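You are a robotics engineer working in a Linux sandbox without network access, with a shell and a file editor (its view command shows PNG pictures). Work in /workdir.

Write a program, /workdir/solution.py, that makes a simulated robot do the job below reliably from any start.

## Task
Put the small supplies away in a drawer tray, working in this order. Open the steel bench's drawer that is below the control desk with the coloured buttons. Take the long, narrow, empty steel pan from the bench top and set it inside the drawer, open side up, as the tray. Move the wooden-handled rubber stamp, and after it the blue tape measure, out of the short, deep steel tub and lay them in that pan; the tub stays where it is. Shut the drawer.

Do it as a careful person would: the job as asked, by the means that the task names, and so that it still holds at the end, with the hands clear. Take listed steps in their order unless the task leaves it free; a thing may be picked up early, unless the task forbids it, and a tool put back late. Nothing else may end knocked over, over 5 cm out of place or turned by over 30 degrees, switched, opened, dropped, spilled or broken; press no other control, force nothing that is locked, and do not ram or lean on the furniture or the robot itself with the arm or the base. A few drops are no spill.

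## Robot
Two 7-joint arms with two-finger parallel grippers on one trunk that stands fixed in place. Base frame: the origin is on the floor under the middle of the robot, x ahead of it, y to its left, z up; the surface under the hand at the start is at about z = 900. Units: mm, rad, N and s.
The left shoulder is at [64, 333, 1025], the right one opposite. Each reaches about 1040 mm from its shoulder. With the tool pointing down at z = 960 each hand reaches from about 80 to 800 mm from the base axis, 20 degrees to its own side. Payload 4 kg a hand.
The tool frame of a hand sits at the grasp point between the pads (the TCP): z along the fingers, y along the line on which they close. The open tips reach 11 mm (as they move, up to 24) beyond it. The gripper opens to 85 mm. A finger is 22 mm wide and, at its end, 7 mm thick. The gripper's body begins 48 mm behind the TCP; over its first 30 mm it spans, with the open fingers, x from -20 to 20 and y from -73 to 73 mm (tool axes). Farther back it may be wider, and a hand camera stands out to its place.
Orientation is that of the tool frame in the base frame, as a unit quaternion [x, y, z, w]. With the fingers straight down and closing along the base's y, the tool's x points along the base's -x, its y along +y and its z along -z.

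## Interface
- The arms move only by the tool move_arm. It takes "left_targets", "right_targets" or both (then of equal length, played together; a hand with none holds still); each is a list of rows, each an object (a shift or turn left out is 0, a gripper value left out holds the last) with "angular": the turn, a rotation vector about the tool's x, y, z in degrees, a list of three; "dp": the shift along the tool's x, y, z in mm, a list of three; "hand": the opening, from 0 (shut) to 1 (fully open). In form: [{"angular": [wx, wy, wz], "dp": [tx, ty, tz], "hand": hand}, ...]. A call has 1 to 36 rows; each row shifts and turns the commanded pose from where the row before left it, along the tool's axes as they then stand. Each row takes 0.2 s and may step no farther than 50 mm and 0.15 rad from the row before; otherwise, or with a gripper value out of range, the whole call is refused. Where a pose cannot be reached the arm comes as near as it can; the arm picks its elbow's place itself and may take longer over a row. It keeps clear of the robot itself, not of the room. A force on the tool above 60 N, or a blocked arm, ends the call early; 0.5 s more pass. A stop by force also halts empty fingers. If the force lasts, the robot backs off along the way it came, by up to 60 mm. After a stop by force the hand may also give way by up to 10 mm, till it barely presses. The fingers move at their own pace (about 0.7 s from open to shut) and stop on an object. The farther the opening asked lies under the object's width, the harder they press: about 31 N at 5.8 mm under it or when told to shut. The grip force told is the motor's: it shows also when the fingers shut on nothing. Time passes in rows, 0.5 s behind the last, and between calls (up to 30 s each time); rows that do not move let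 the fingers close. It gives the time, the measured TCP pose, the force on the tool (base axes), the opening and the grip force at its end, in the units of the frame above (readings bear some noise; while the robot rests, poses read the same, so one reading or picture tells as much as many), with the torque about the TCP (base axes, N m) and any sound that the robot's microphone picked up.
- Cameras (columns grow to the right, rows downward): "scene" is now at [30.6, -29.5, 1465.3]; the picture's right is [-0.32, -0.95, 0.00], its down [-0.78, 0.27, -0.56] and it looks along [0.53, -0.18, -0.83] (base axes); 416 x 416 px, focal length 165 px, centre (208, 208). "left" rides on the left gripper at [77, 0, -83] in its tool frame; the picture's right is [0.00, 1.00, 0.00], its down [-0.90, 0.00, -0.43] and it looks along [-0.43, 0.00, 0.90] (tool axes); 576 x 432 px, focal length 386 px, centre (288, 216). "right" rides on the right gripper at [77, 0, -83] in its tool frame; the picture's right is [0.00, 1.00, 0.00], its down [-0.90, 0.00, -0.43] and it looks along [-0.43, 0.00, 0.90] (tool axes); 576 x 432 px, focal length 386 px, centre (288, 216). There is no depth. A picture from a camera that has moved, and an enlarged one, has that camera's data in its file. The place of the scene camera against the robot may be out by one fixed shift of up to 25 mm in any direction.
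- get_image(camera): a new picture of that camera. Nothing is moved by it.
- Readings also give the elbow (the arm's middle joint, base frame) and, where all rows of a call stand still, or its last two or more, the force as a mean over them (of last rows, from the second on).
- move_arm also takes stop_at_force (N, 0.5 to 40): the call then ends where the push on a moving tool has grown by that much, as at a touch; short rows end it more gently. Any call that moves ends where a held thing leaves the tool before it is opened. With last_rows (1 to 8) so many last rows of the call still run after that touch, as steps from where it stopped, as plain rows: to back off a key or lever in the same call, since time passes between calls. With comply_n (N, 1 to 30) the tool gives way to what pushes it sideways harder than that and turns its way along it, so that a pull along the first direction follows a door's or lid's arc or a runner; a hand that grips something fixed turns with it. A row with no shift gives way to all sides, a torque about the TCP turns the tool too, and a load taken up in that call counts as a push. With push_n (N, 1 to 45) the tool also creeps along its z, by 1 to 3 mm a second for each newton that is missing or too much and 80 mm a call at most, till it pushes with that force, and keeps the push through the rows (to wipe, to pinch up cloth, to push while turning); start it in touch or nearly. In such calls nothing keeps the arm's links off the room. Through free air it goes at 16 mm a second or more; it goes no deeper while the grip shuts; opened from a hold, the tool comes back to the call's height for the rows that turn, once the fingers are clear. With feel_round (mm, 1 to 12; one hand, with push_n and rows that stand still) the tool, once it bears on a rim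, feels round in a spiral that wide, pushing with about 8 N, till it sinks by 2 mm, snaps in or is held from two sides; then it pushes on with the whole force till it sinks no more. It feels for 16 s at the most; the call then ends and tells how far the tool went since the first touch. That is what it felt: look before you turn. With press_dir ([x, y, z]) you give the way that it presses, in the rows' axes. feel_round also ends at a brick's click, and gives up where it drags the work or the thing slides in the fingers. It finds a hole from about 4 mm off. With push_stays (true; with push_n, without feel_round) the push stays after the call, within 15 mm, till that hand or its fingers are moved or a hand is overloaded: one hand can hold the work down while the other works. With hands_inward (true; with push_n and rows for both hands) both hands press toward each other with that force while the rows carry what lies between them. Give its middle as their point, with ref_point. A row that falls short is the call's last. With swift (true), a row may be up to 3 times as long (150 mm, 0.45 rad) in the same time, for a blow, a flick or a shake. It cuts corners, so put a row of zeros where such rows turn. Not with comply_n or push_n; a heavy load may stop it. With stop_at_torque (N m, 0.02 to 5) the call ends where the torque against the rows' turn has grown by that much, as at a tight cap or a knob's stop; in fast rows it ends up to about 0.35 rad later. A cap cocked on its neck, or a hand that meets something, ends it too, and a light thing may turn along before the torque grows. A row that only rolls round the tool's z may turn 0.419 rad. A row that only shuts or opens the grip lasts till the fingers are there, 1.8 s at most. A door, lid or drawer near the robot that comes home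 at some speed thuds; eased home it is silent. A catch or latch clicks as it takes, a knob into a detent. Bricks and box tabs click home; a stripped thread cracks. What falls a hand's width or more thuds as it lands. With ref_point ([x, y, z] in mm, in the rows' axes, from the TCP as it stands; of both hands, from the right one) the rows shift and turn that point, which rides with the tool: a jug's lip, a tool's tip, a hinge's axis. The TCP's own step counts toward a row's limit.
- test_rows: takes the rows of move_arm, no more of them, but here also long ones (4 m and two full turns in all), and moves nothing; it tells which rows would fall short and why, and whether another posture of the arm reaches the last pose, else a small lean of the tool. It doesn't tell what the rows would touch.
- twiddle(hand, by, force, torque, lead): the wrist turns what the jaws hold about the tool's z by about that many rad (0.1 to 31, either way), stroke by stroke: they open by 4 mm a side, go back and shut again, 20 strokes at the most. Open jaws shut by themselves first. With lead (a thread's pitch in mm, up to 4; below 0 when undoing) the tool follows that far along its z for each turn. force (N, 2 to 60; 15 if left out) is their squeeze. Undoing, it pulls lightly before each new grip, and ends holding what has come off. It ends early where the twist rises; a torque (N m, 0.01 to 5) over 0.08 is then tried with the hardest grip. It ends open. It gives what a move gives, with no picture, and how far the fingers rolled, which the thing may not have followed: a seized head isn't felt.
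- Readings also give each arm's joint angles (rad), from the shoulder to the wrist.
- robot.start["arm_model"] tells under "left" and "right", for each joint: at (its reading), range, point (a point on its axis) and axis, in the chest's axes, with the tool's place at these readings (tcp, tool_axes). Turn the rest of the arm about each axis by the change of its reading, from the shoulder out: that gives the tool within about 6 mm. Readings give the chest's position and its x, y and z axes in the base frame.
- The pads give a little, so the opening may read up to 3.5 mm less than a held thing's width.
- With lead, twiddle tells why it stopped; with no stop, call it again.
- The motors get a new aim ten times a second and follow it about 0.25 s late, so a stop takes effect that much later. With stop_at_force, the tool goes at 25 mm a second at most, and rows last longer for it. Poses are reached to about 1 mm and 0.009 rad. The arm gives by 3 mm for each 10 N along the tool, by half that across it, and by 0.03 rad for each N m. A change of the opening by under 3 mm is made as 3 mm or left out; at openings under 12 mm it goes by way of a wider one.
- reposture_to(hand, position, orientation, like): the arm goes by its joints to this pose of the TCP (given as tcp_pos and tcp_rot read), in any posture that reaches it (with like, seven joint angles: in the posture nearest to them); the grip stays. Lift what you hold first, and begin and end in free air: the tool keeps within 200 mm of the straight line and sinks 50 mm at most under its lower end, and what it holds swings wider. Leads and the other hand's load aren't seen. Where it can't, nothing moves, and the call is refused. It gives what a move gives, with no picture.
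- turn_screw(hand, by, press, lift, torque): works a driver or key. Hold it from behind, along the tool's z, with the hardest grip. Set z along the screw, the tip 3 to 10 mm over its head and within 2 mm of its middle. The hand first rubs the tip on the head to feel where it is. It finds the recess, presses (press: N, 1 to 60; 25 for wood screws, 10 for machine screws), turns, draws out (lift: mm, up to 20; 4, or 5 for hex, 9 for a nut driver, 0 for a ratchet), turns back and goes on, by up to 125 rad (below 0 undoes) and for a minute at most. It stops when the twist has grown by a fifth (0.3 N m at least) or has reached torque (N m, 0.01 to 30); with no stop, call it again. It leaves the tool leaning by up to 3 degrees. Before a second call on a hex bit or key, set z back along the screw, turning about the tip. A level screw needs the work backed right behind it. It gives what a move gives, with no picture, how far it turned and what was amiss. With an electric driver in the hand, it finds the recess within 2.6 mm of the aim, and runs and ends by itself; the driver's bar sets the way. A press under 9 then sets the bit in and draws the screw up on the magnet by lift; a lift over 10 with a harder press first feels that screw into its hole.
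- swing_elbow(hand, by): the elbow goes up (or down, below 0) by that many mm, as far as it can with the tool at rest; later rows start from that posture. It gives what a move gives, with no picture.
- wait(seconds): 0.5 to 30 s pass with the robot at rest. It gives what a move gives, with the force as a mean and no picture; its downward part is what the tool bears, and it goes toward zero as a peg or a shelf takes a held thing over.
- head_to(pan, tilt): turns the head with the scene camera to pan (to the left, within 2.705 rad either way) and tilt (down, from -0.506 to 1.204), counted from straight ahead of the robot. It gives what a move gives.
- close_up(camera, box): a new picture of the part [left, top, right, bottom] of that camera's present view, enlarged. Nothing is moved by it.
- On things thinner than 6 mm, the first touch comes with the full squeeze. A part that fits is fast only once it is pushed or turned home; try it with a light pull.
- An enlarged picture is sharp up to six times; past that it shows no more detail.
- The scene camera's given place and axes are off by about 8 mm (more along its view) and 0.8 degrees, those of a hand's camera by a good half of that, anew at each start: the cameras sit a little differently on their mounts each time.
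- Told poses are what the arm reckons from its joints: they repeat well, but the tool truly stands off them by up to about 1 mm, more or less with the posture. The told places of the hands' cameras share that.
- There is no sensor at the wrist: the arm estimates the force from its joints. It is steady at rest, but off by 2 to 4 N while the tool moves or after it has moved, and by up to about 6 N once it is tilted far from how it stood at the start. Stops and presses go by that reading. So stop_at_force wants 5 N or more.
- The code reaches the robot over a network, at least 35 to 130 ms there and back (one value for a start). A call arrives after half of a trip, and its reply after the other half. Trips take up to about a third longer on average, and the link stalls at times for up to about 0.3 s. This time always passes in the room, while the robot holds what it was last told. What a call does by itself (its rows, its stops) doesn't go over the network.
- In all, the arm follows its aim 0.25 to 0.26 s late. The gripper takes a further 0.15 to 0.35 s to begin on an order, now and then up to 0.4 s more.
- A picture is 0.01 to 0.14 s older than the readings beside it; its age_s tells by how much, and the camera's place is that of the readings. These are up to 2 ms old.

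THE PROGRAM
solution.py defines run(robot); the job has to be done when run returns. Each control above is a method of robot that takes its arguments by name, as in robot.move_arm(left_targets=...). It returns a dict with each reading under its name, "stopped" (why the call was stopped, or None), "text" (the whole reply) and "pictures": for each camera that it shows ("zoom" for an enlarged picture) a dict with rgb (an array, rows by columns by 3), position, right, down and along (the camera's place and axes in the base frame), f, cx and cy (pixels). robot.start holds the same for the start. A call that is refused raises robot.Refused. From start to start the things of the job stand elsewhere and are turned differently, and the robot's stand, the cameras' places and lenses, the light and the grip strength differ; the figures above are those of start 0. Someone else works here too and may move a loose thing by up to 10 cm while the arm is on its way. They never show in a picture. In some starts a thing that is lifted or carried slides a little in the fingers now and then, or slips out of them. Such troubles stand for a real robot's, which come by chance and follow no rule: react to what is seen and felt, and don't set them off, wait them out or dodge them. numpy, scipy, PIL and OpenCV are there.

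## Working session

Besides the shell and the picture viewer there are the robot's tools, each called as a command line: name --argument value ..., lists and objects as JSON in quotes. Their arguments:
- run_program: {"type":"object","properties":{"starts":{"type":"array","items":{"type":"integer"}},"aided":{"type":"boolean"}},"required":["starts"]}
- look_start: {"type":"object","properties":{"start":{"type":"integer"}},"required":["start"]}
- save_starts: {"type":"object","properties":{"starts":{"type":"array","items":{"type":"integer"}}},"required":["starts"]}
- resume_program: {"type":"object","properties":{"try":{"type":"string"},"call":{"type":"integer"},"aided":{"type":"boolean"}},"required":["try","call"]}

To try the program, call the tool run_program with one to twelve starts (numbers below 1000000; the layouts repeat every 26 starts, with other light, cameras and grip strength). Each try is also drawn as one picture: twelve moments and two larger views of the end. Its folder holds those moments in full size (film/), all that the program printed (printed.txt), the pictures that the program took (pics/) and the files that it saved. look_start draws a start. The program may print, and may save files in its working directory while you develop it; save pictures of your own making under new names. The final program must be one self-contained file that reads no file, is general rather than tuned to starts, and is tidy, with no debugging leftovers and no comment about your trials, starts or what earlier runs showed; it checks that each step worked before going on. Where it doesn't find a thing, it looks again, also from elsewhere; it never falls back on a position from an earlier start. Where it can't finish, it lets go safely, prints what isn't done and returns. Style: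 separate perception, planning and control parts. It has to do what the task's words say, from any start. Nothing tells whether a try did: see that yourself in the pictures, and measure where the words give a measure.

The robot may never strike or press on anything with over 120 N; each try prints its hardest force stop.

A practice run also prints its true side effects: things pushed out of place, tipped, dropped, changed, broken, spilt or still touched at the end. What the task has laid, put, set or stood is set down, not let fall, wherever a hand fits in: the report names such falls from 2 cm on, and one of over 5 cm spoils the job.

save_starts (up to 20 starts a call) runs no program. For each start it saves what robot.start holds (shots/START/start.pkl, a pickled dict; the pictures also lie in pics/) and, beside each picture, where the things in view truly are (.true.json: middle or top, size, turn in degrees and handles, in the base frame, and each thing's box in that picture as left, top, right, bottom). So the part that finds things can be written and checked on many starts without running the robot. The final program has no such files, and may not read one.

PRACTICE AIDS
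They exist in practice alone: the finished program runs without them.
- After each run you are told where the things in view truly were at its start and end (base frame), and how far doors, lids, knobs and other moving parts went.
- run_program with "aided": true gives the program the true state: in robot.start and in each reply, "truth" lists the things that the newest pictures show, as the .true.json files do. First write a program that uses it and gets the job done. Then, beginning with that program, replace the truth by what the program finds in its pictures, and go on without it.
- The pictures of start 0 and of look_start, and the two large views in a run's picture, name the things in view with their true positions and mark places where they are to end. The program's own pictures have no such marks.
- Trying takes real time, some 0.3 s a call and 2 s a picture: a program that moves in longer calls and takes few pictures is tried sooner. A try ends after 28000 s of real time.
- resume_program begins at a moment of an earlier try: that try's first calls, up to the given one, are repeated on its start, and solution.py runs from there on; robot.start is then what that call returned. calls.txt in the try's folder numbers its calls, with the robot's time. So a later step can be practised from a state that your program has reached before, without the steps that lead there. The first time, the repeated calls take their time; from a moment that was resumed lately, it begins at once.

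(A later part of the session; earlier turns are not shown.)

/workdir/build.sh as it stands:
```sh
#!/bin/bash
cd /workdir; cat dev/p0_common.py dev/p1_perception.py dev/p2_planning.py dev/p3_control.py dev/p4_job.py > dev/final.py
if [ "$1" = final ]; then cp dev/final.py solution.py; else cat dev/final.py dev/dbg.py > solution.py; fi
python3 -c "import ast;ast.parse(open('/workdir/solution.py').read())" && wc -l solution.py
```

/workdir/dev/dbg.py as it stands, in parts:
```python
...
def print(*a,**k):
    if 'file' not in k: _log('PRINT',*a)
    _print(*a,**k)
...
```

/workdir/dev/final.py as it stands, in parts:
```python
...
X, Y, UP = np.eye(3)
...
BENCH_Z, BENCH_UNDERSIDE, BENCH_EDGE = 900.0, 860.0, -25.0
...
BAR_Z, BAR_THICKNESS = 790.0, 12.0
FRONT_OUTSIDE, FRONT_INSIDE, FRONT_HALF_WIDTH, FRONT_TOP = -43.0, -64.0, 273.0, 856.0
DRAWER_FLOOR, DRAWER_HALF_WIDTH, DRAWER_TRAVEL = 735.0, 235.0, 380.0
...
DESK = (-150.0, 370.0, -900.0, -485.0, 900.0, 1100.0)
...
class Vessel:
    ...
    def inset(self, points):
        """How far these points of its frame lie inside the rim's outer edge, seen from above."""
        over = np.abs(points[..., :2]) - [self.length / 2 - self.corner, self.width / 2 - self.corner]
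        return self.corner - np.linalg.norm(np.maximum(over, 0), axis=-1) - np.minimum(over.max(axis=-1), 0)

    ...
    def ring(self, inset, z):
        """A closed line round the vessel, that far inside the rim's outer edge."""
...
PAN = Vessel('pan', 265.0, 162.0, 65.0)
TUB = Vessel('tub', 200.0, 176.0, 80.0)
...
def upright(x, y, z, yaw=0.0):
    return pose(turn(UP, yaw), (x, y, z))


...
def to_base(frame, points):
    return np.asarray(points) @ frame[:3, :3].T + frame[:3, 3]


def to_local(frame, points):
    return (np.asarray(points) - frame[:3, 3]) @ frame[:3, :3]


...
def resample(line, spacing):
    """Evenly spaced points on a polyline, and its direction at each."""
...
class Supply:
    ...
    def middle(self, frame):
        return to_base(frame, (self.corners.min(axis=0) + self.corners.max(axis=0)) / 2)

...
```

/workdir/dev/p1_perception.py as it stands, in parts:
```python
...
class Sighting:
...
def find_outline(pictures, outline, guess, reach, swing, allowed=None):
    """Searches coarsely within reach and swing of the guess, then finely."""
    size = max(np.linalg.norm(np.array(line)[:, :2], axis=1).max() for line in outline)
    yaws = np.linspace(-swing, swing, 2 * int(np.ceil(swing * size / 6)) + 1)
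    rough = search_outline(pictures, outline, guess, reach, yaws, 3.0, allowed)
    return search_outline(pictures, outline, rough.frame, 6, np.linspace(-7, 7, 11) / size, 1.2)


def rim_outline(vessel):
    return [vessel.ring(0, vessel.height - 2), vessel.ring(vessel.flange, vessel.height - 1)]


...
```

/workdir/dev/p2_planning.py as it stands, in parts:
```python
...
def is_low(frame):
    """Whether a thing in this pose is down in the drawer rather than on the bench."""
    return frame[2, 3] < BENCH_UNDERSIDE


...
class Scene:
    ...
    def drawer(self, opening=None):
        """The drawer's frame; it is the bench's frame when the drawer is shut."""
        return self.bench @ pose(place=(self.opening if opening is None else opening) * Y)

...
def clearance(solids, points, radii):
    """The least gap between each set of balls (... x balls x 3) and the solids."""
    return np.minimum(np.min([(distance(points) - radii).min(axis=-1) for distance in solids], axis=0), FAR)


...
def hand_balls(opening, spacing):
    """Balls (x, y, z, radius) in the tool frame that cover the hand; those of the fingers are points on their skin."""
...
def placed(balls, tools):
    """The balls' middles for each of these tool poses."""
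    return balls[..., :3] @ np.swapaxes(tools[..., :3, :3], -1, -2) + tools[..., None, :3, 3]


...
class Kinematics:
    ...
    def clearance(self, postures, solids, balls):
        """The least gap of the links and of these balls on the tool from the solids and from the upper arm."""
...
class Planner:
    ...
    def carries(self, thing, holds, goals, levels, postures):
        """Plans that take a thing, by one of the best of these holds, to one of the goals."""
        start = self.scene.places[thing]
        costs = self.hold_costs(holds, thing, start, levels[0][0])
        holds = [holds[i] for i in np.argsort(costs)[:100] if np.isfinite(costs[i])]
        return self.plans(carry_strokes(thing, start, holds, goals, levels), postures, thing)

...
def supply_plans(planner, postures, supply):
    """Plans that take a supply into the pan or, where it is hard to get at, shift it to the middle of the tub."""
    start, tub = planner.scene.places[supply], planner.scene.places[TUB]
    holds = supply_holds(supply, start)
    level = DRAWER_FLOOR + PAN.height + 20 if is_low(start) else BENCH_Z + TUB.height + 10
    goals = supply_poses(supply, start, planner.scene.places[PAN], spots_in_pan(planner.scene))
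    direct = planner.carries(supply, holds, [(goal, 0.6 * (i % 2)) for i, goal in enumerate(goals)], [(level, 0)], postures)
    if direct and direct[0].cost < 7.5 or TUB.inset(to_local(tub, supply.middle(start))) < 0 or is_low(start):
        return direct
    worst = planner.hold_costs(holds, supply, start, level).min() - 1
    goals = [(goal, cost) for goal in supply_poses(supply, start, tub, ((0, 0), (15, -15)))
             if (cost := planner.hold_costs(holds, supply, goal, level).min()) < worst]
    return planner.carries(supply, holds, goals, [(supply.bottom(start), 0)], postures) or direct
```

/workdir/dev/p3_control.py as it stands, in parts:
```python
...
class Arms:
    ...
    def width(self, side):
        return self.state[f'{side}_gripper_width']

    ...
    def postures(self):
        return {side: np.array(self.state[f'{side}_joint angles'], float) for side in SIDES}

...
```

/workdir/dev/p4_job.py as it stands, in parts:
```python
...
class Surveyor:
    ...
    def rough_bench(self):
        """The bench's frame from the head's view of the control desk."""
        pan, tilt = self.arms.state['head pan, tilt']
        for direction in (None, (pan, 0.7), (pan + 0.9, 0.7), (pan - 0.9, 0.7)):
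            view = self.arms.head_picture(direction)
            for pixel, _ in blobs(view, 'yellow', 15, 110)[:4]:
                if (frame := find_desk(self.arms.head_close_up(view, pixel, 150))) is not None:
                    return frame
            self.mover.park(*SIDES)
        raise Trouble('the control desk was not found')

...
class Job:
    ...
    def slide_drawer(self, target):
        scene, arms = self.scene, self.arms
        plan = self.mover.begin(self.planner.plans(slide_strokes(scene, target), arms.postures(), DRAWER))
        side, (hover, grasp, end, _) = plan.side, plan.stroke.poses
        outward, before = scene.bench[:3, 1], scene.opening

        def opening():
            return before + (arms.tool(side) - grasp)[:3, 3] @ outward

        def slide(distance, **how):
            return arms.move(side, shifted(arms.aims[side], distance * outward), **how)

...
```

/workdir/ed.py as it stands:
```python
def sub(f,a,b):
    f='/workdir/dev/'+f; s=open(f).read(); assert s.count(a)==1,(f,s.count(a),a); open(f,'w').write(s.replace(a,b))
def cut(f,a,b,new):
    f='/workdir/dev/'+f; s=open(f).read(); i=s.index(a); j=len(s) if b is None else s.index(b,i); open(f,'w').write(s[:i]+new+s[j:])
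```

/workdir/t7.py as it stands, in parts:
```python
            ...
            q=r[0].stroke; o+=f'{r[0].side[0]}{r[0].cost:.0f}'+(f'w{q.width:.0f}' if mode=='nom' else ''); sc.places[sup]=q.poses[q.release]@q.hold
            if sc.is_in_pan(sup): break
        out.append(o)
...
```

```bash
cd /workdir && python3 - <<'E'
from ed import *
sub('p2_planning.py',"""    direct = planner.carries(supply, holds, [(goal, 0.6 * (i % 2)) for i, goal in enumerate(goals)], [(level, 0)], postures)
    if direct and direct[0].cost < 7.5 or TUB.inset(to_local(tub, supply.middle(start))) < 0 or is_low(start):
""","""    goals = [(goal, 0.6 * (i % 2)) for i, goal in enumerate(goals)]
    direct = planner.carries(supply, holds, goals, [(level, 0), (level + 18, -0.7)], postures)
    if direct and direct[0].cost < 7.5 or TUB.inset(to_local(tub, supply.middle(start))) < 0 or is_low(start):
""")
E
./build.sh; sed -i 's/sc.is_in_pan(sup)/sup in sc.in_pan()/; s/o+=f.{r\[0\].side\[0\]}{r\[0\].cost:.0f}.+/o+=f"{r[0].side[0]}{r[0].cost:.1f}L{sup.bottom(q.poses[q.grip+1]@q.hold):.0f}"+/' t7.py; nproc; head -20 t3.py; (for g in "0 1 2 3 4 5 6" "7 8 9 10 11 12 13" "14 15 16 17 18 19" "20 21 22 23 24 25"; do python3 t7.py 1 1 nom st $g & done; wait) 2>&1 | sort -n
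```

```text
1905 solution.py
2
import pickle,glob,json,sys,time
exec(open('/workdir/dev/final.py').read())
src=open('/workdir/dev/ev.py').read().split('\n',2)[2]; exec(src)
def scene_for(s):
    T=truths(s); sc=Scene(bench_true(s)); p=T['small steel pan']
    sc.places[PAN]=upright(*p['centre'][:2],900,np.radians(p['yaw'])); sc.places[TUB]=sc.bench@upright(201,-154,900)
    if 'tape measure' not in T: T['tape measure']=dict(centre=T['rubber stamp']['centre']+70*sc.bench[:3,1],yaw=T['rubber stamp']['yaw'])
    sc.places[TUB]=upright(*(np.add(T['rubber stamp']['centre'],T['tape measure']['centre'])/2)[:2],900,yaw_of(sc.bench))
    for sup,nm in((STAMP,'rubber stamp'),(TAPE,'tape measure')): sc.places[sup]=upright(*T[nm]['centre'][:2],904,np.radians(T[nm]['yaw']))
    return sc
def show(name,pl,strokes,handled,post):
    t=time.time(); r=pl.plans(strokes,post,handled); t=time.time()-t
    if not r: print('  ',name,len(strokes),'NONE',round(t,1)); return None
    p=r[0]; s=p.stroke; g=s.poses[s.grip]; t2=time.time(); ro=pl.route(p.side,post,p.posture,hand_balls(round(s.opening),14))
    print('  ',name,len(strokes),len(r),p.side,f'cost {p.cost:.1f} ({s.cost:.1f}) z {g[2,3]:.0f} tilt {np.degrees(np.arccos(-g[2,2])):.0f} w {s.width} gap {pl.hand_gap(s,handled,12):.1f} {t:.1f}s route',None if ro is None else len(ro),round(time.time()-t2,1)); return p
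if __name__=='__main__':
  for s in map(int,sys.argv[1:]):
    st=load(f'/workdir/shots/{s}/start.pkl'); sc=scene_for(s); pl=Planner(st,sc); post={x:PARKED for x in SIDES}; w=sc.widest_opening(); print(s,'widest',w)
    p=show('open',pl,slide_strokes(sc,w),DRAWER,post)
    sc.opening=w if p is None else gap(p.stroke.poses[1],p.stroke.poses[2])[0]; sc.rolls=[(-160,-164,760),(-150,-324,783)]
0 stamp r1.4L1008w31 4s
0 tape  r5.4L1008w32 8s
1 stamp r0.8L1008w31 5s
1 tape  l4.1L1008w70 15s
2 stamp r0.9L1008w31 5s
2 tape  l3.2L1008w70 16s
3 stamp r0.8L1008w31 5s
3 tape  l4.1L1008w70 15s
4 stamp r1.1L1008w31 5s
4 tape  l5.0L1008w70 15s
5 stamp r0.7L1008w31 5s
5 tape  l2.8L1008w70 14s
6 stamp l-0.3L1008w31 7s
6 tape  l1.2L1008w70 7s
7 stamp r1.3L1008w31 5s
7 tape  r5.3L1008w32 7s
8 stamp r1.1L1008w31 4s
8 tape  l5.0L1008w70 15s
9 stamp r1.1L1008w31 4s
9 tape  l4.8L1008w70 15s
10 stamp r1.1L1008w31 5s
10 tape  r6.0L1008w32 13s
11 stamp r1.6L1008w31 4s
11 tape  r5.8L1008w32 11s
12 stamp r1.1L1008w31 5s
12 tape  l4.9L1008w70 15s
13 stamp r1.9L1008w31 10s
13 tape  r5.8L1008w32 7s
14 stamp r0.8L1008w31 5s
14 tape  l4.0L1008w70 15s
15 stamp r1.0L1008w31 5s
15 tape  r5.7L1008w32 13s
16 stamp r0.8L1008w31 4s
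16 tape  l4.2L1008w70 15s
17 stamp r0.8L1008w31 5s
17 tape  l4.1L1008w70 16s
18 stamp r1.1L1008w31 5s
18 tape  l5.0L1008w70 16s
19 stamp r1.0L1008w31 5s
19 tape  l3.3L1008w70 16s
20 stamp l0.1L1008w31 6s
20 tape  l1.9L1008w70 15s
21 stamp r1.2L1008w31 4s
21 tape  l5.0L1008w70 15s
22 stamp r1.0L1008w31 5s
22 tape  l3.2L1008w70 16s
23 stamp r0.8L1008w31 5s
23 tape  l4.1L1008w70 16s
24 stamp r1.0L1008w31 4s
24 tape  r5.5L1008w32 14s
25 stamp r1.0L1008w31 5s
25 tape  r5.5L1008w32 13s
```

```bash
cd /workdir && python3 - <<'E'
from ed import *
sub('p2_planning.py',"[(level, 0), (level + 18, -0.7)]","[(level, 0.7), (level + 18, 0)]")
sub('p2_planning.py',"direct[0].cost < 7.5 or","direct[0].cost < 8.2 or")
E
./build.sh; awk 'length>120 {print FILENAME": "FNR": "length": "$0}' dev/p?_*.py
python3 - <<'E'
import ast,re
s=open('/workdir/dev/final.py').read(); t=ast.parse(s)
names=set()
for n in ast.walk(t):
    if isinstance(n,(ast.FunctionDef,ast.ClassDef)): names.add(n.name)
    elif isinstance(n,ast.Name) and isinstance(n.ctx,ast.Store): names.add(n.id)
    elif isinstance(n,ast.alias): names.add((n.asname or n.name).split('.')[0])
    elif isinstance(n,ast.arg): names.add(n.arg)
    elif isinstance(n,ast.Attribute) and isinstance(n.ctx,ast.Store): names.add(n.attr)
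loads={n.id for n in ast.walk(t) if isinstance(n,ast.Name) and isinstance(n.ctx,ast.Load)}|{n.attr for n in ast.walk(t) if isinstance(n,ast.Attribute) and isinstance(n.ctx,ast.Load)}
print('never loaded',names-loads)
for f in ast.walk(t):
    if isinstance(f,ast.FunctionDef):
        st={n.id for n in ast.walk(f) if isinstance(n,ast.Name) and isinstance(n.ctx,ast.Store)}|{a.arg for a in f.args.args}
        ld={n.id for n in ast.walk(f) if isinstance(n,ast.Name) and isinstance(n.ctx,ast.Load)}
        if st-ld-{'_','self'}: print(f.name,st-ld-{'_','self'})
E
cat dev/dbg.py
```

```text
1905 solution.py
dev/p1_perception.py: 334: 129:         return (np.mean(scores) + on_edges) / 2, np.count_nonzero(self.clear & (labels > 0)) / max(np.count_nonzero(labels), 900)
dev/p2_planning.py: 37: 123:     profile = np.array([(1, vessel.height - 3), (vessel.flange - 1, vessel.height - 1), (vessel.floor_inset, 3), (150, 3)])
dev/p2_planning.py: 90: 125:         """A grid of spots round the centre on which a small thing could rest: in the vessels, the drawer or on the bench."""
dev/p2_planning.py: 97: 121:         spots = np.vstack([spots[(y < BENCH_EDGE) & (y > DESK[3])] + BENCH_Z * UP, spots[in_drawer] + DRAWER_FLOOR * UP])
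dev/p2_planning.py: 123: 123:         handle = to_base(frame, [(-90, FRONT_OUTSIDE, BAR_Z), (-90, 0, BAR_Z), (90, 0, BAR_Z), (90, FRONT_OUTSIDE, BAR_Z)])
dev/p2_planning.py: 172: 126:         rings = thing.ring(0, thing.height), thing.ring(thing.flange, thing.height - 8), thing.ring(thing.floor_inset - 3, 12)
dev/p2_planning.py: 345: 121:             return clearance(solids + slab, placed(balls, np.vstack([poses[first:first + 1], *legs])), balls[:, 3]).min()
dev/p2_planning.py: 489: 128:     for quarter, swivel, flip in product(range(4), (0, -0.25, 0.25, -0.45, 0.45, -0.6, 0.6, -0.75, 0.75, -0.95, 0.95), (1, -1)):
dev/p2_planning.py: 569: 127:         goals += [(scene.drawer() @ upright((first + last) / 2 + share * slack, y, DRAWER_FLOOR, yaw), depth_cost + abs(share))
dev/p3_control.py: 45: 128:         return [{'dp': change[:3, 3].tolist(), 'angular': angles.tolist()} for change, angles in zip(changes, turns)], poses[1:]
dev/p4_job.py: 18: 121:             route = self.planner.route(side, self.arms.postures(), posture, hand_balls(round(self.arms.width(side)), 14))
dev/p4_job.py: 122: 121:             free = (np.abs(x) < DRAWER_HALF_WIDTH - 50) & (y < FRONT_INSIDE - 50) & (y > BENCH_EDGE - scene.opening - 20)
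dev/p4_job.py: 134: 123:         scene, others = self.scene, [frame for thing, frame in self.scene.places.items() if thing in {PAN, TUB} - {vessel}]
dev/p4_job.py: 144: 126:                 fits.append(find_outline(pictures, rim_outline(vessel), upright(*spot[:2], level), reach, np.pi / 2, allowed))
dev/p4_job.py: 186: 122:         """Looks for a supply in these vessels, then in the drawer and on the bench; notes the other one if it is near."""
never loaded {'_', '__init__', 'hover'}
rough_bench {'tilt'}
slide_drawer {'hover'}


# ---------------- development logging (not part of the final file)
import pickle as _pk, time as _tm, traceback as _tb
_LOG=open('log.txt','w'); _T={}; _N=[0]; _J=[None]; _T0=_tm.time()
def _log(*a):
    t=_J[0].state.get('t',0) if _J[0] else 0
    print(f'[{t:6.1f} #{_N[0]}]',*a,file=_LOG,flush=True)
def _r(v,n=1): return np.round(np.asarray(v,float),n).tolist()
_call=Arms.call
def call(self,name,**k):
    _J[0]=self
    if not _T:
        for t in self.state.get('truth') or []: _T[t['name']]=t
    try: r=_call(self,name,**k)
    except Trouble as e:
        _log(name,'REFUSED',e); raise
    _N[0]+=1
    for t in r.get('truth') or []: _T[t['name']]=t
    if name=='move_arm':
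        s='left' if 'left_targets' in k else 'right'; rows=k[s+'_targets']
        _log('  move',s,len(rows),rows[0].get('hand',''),{a:b for a,b in k.items() if 'targets' not in a},'tcp',r[s+'_tcp_pos'],'F',r[s+'_force'],'w',r[s+'_gripper_width'],*(['g',r[s+'_grasp_force']] if rows[0].get('hand')==0 else []),(r['stopped'] or '')[:90],[f'{a}: {b}' for a,b in r.items() if 'reach' in a or 'sound' in a or 'hear' in a] or '')
    if name=='reposture_to':
        s=k['hand']; d=np.abs(np.array(r[s+'_joint angles'])-k['like']).max()
        if d>0.22 or r['stopped']: _log('  reposture',s,_r(k['like'],2),r[s+'_joint angles'],r['stopped'])
    return r
Arms.call=call
_PN=[0]
def _keep(fn):
    def w(self,*a,**k):
        p=fn(self,*a,**k); p.n=_PN[0]; _PN[0]+=1
        cv2.imwrite(f'p{p.n:02d}.jpg',p.rgb[...,::-1],[1,97])
        _pk.dump(dict(place=p.place,axes=p.axes,f=p.focal,centre=p.centre,clear=np.packbits(p.clear),truth=dict(_T),state={a:b for a,b in self.state.items() if a not in('pictures','truth','text')}),open(f'p{p.n:02d}.pkl','wb'))
        return p
    return w
for _n in('hand_picture','head_picture','head_close_up'): setattr(Arms,_n,_keep(getattr(Arms,_n)))
_NAMES={'pan':'small steel pan','tub':'scrap tub','stamp':'rubber stamp','tape measure':'tape measure'}
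def _err(name,f,mid,per):
    t=_T.get(_NAMES[name])
    if not t: return ''
    return f"err {_r(mid-t['centre'])} yaw {(np.degrees(yaw_of(f))-t['yaw']+per/2)%per-per/2:.1f} tilt {np.degrees(np.arccos(np.clip(f[2,2],-1,1))):.0f}/{t['tilt']}"
_CALLS=[]
def _rec(kind,pics,*a):
    _CALLS.append((kind,[p.n for p in pics],*a)); _pk.dump(_CALLS,open('fits.pkl','wb'))
_fo=find_outline
def find_outline(pics,outline,guess,reach,swing,allowed=None):
    t=_tm.process_time(); r=_fo(pics,outline,guess,reach,swing,allowed); z=outline[0][0][2]
    name={63:'pan',78:'tub',790:'handle' if len(outline)==2 else 'bench'}.get(z,'roll'); e=''
    if name in _NAMES: e=_err(name,r.frame,to_base(r.frame,(0,0,z/2+1)),180)
    elif name!='roll' and 'stationery drawer' in _T:
        d=_T['stationery drawer']; n=unit(d['axis']); f=upright(*d['handles'][0][:2],0,np.arctan2(n[1],n[0])-np.pi/2)
        e=f"err {_r(to_local(f,r.frame[:3,3])[:2])} yaw {np.degrees((yaw_of(r.frame)-yaw_of(f)+np.pi)%(2*np.pi)-np.pi):.2f} now {d['now']}"
    _rec(name,pics,guess,reach,swing,r.frame,r.score)
    _log('outline',name,[p.n for p in pics],f'score {r.score:.2f}',_r(r.frame[:3,3]),e,f'{_tm.process_time()-t:.1f}s'); return r
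find_outline=find_outline
_fs,_fl,_IN=find_supply,follow_supply,[0]
def find_supply(pics,sup,spots):
    t=_tm.process_time(); _IN[0]=1; r=_fs(pics,sup,spots); _IN[0]=0; _rec(sup.name,pics,spots.astype(np.float32),r.frame,r.score)
    _log('find',sup.name,[p.n for p in pics],f'score {r.score:.2f}',_r(sup.middle(r.frame)),_err(sup.name,r.frame,sup.middle(r.frame),180),f'{_tm.process_time()-t:.1f}s'); return r
def follow_supply(pics,sup,frame):
    r=_fl(pics,sup,frame)
    if not _IN[0]:
        _rec('follow '+sup.name,pics,frame,r.frame,r.score); _log('follow',sup.name,[p.n for p in pics],f'score {r.score:.2f}',_r(r.frame[:3,3]-frame[:3,3]),_err(sup.name,r.frame,sup.middle(r.frame),180))
    return r
_fd=find_desk
def find_desk(p):
    r=_fd(p); _log('desk',p.n,None if r is None else (_r(r[:2,3]),round(np.degrees(yaw_of(r)),1))); return r
_pl=Planner.plans
def plans(self,strokes,postures,handled=None):
    t=_tm.process_time(); r=_pl(self,strokes,postures,handled)
    if r:
        p=r[0]; s=p.stroke; g=s.poses[s.grip]
        _log('plans',getattr(handled,'name',handled),len(strokes),len(r),p.side,f'cost {p.cost:.2f} ({s.cost:.2f})',_r(p.posture,2),'grip',_r(g[:3,3],0),f'tilt {np.degrees(np.arccos(-g[2,2])):.0f} w {s.width}','end',_r(s.poses[s.release][:3,3],0),f'gap {self.hand_gap(s,handled,12):.1f}',f'{_tm.process_time()-t:.1f}s')
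    else: _log('plans',getattr(handled,'name',handled),len(strokes),'NONE',f'{_tm.process_time()-t:.1f}s')
    return r
Planner.plans=plans
_ro=Planner.route
def route(self,*a):
    t=_tm.process_time(); r=_ro(self,*a)
    if r is None or len(r)>2: _log('route',a[0],None if r is None else len(r),f'{_tm.process_time()-t:.1f}s')
    return r
Planner.route=route
_cr=Arms.can_reach
def can_reach(self,*a):
    r=_cr(self,*a); _N[0]+=1
    if not r: _log('test_rows: falls short')
    return r
Arms.can_reach=can_reach
_print=print
def print(*a,**k):
    if 'file' not in k: _log('PRINT',*a)
    _print(*a,**k)
_run=run
def run(robot):
    try: _run(robot)
    except Exception:
        _log(_tb.format_exc()); raise
    finally: _print(f'wall {_tm.time()-_T0:.0f}s cpu {_tm.process_time():.0f}s pics {_PN[0]}')
```

```bash
cd /workdir && python3 - <<'E'
from ed import *
sub('p1_perception.py',"""        return (np.mean(scores) + on_edges) / 2, np.count_nonzero(self.clear & (labels > 0)) / max(np.count_nonzero(labels), 900)
""","""        in_view = np.count_nonzero(self.clear & (labels > 0)) / max(np.count_nonzero(labels), 900)
        return (np.mean(scores) + on_edges) / 2, in_view
""")
sub('p2_planning.py',"""    profile = np.array([(1, vessel.height - 3), (vessel.flange - 1, vessel.height - 1), (vessel.floor_inset, 3), (150, 3)])
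""","""    profile = np.array([(1, vessel.height - 3), (vessel.flange - 1, vessel.height - 1),
                        (vessel.floor_inset, 3), (150, 3)])
""")
sub('p2_planning.py','''"""A grid of spots round the centre on which a small thing could rest: in the vessels, the drawer or on the bench."""''','''"""A grid of spots round the centre where a small thing could rest: in a vessel, the drawer or on the bench."""''')
sub('p2_planning.py',"""        spots = np.vstack([spots[(y < BENCH_EDGE) & (y > DESK[3])] + BENCH_Z * UP, spots[in_drawer] + DRAWER_FLOOR * UP])
""","""        on_bench = (y < BENCH_EDGE) & (y > DESK[3])
        spots = np.vstack([spots[on_bench] + BENCH_Z * UP, spots[in_drawer] + DRAWER_FLOOR * UP])
""")
sub('p2_planning.py',"""        handle = to_base(frame, [(-90, FRONT_OUTSIDE, BAR_Z), (-90, 0, BAR_Z), (90, 0, BAR_Z), (90, FRONT_OUTSIDE, BAR_Z)])
""","""        bends = (-90, FRONT_OUTSIDE), (-90, 0), (90, 0), (90, FRONT_OUTSIDE)
        handle = to_base(frame, [(x, y, BAR_Z) for x, y in bends])
""")
sub('p2_planning.py',"""        rings = thing.ring(0, thing.height), thing.ring(thing.flange, thing.height - 8), thing.ring(thing.floor_inset - 3, 12)
        points = np.vstack([resample(ring, 22)[0] for ring in rings])
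""","""        rings = (0, thing.height), (thing.flange, thing.height - 8), (thing.floor_inset - 3, 12)
        points = np.vstack([resample(thing.ring(inset, z), 22)[0] for inset, z in rings])
""")
sub('p2_planning.py',"""            return clearance(solids + slab, placed(balls, np.vstack([poses[first:first + 1], *legs])), balls[:, 3]).min()
""","""            tools = np.vstack([poses[first:first + 1], *legs])
            return clearance(solids + slab, placed(balls, tools), balls[:, 3]).min()
""")
sub('p2_planning.py',"""    for quarter, swivel, flip in product(range(4), (0, -0.25, 0.25, -0.45, 0.45, -0.6, 0.6, -0.75, 0.75, -0.95, 0.95), (1, -1)):
""","""    swivels = 0, -0.25, 0.25, -0.45, 0.45, -0.6, 0.6, -0.75, 0.75, -0.95, 0.95
    for quarter, swivel, flip in product(range(4), swivels, (1, -1)):
""")
sub('p2_planning.py',"""        goals += [(scene.drawer() @ upright((first + last) / 2 + share * slack, y, DRAWER_FLOOR, yaw), depth_cost + abs(share))
                  for share, yaw in product((0, -0.45, 0.45), (0, np.pi))]
""","""        for share, yaw in product((0, -0.45, 0.45), (0, np.pi)):
            x = (first + last) / 2 + share * slack
            goals.append((scene.drawer() @ upright(x, y, DRAWER_FLOOR, yaw), depth_cost + abs(share)))
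""")
sub('p3_control.py',"""        return [{'dp': change[:3, 3].tolist(), 'angular': angles.tolist()} for change, angles in zip(changes, turns)], poses[1:]
""","""        rows = [{'dp': change[:3, 3].tolist(), 'angular': angles.tolist()} for change, angles in zip(changes, turns)]
        return rows, poses[1:]
""")
sub('p4_job.py',"""            route = self.planner.route(side, self.arms.postures(), posture, hand_balls(round(self.arms.width(side)), 14))
""","""            hand = hand_balls(round(self.arms.width(side)), 14)
            route = self.planner.route(side, self.arms.postures(), posture, hand)
""")
sub('p4_job.py',"""            free = (np.abs(x) < DRAWER_HALF_WIDTH - 50) & (y < FRONT_INSIDE - 50) & (y > BENCH_EDGE - scene.opening - 20)
            return free & np.all([np.hypot(x - a, y - b) > 90 for a, b, _ in scene.rolls] or [free], axis=0)
""","""            inside = np.abs(x) < DRAWER_HALF_WIDTH - 50, y < FRONT_INSIDE - 50, y > BENCH_EDGE - scene.opening - 20
            return np.all([*inside, *(np.hypot(x - a, y - b) > 90 for a, b, _ in scene.rolls)], axis=0)
""")
sub('p4_job.py',"""        scene, others = self.scene, [frame for thing, frame in self.scene.places.items() if thing in {PAN, TUB} - {vessel}]
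        fits = [Sighting(np.eye(4), 0.0)]
""","""        scene, fits = self.scene, [Sighting(np.eye(4), 0.0)]
        others = [frame for thing, frame in scene.places.items() if thing in {PAN, TUB} - {vessel}]
""")
sub('p4_job.py',"""                fits.append(find_outline(pictures, rim_outline(vessel), upright(*spot[:2], level), reach, np.pi / 2, allowed))
""","""                guess = upright(*spot[:2], level)
                fits.append(find_outline(pictures, rim_outline(vessel), guess, reach, np.pi / 2, allowed))
""")
sub('p4_job.py','''"""Looks for a supply in these vessels, then in the drawer and on the bench; notes the other one if it is near."""''','''"""Looks for a supply in these vessels, then in the drawer and on the bench; notes the other one if near."""''')
sub('p4_job.py',"pan, tilt = self.arms.state['head pan, tilt']","pan, _ = self.arms.state['head pan, tilt']")
sub('p4_job.py',"side, (hover, grasp, end, _) = plan.side","side, (_, grasp, end, _) = plan.side")
E
./build.sh; awk 'length>120 {print FILENAME": "FNR": "length": "$0}' dev/p?_*.py; python3 t14.py 3 1 0 7 13
```

```text
1915 solution.py
0 334 x 31 out 120 ['stam 2.3', 'tape 6.6'] 6.1
7 334 x 96 out 104 ['stam 2.2', 'tape 6.3'] 4.6
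13 334 x 29 out 113 ['stam 2.3', 'tape 6.6'] 4.8
```

```bash
cd /workdir && ./build.sh final && grep -n -i -e 'truth' -e 'open(' -e 'pickle' -e 'debug' -e 'start [0-9]' solution.py
```

```text
1817 solution.py
1674:        def is_open():
```

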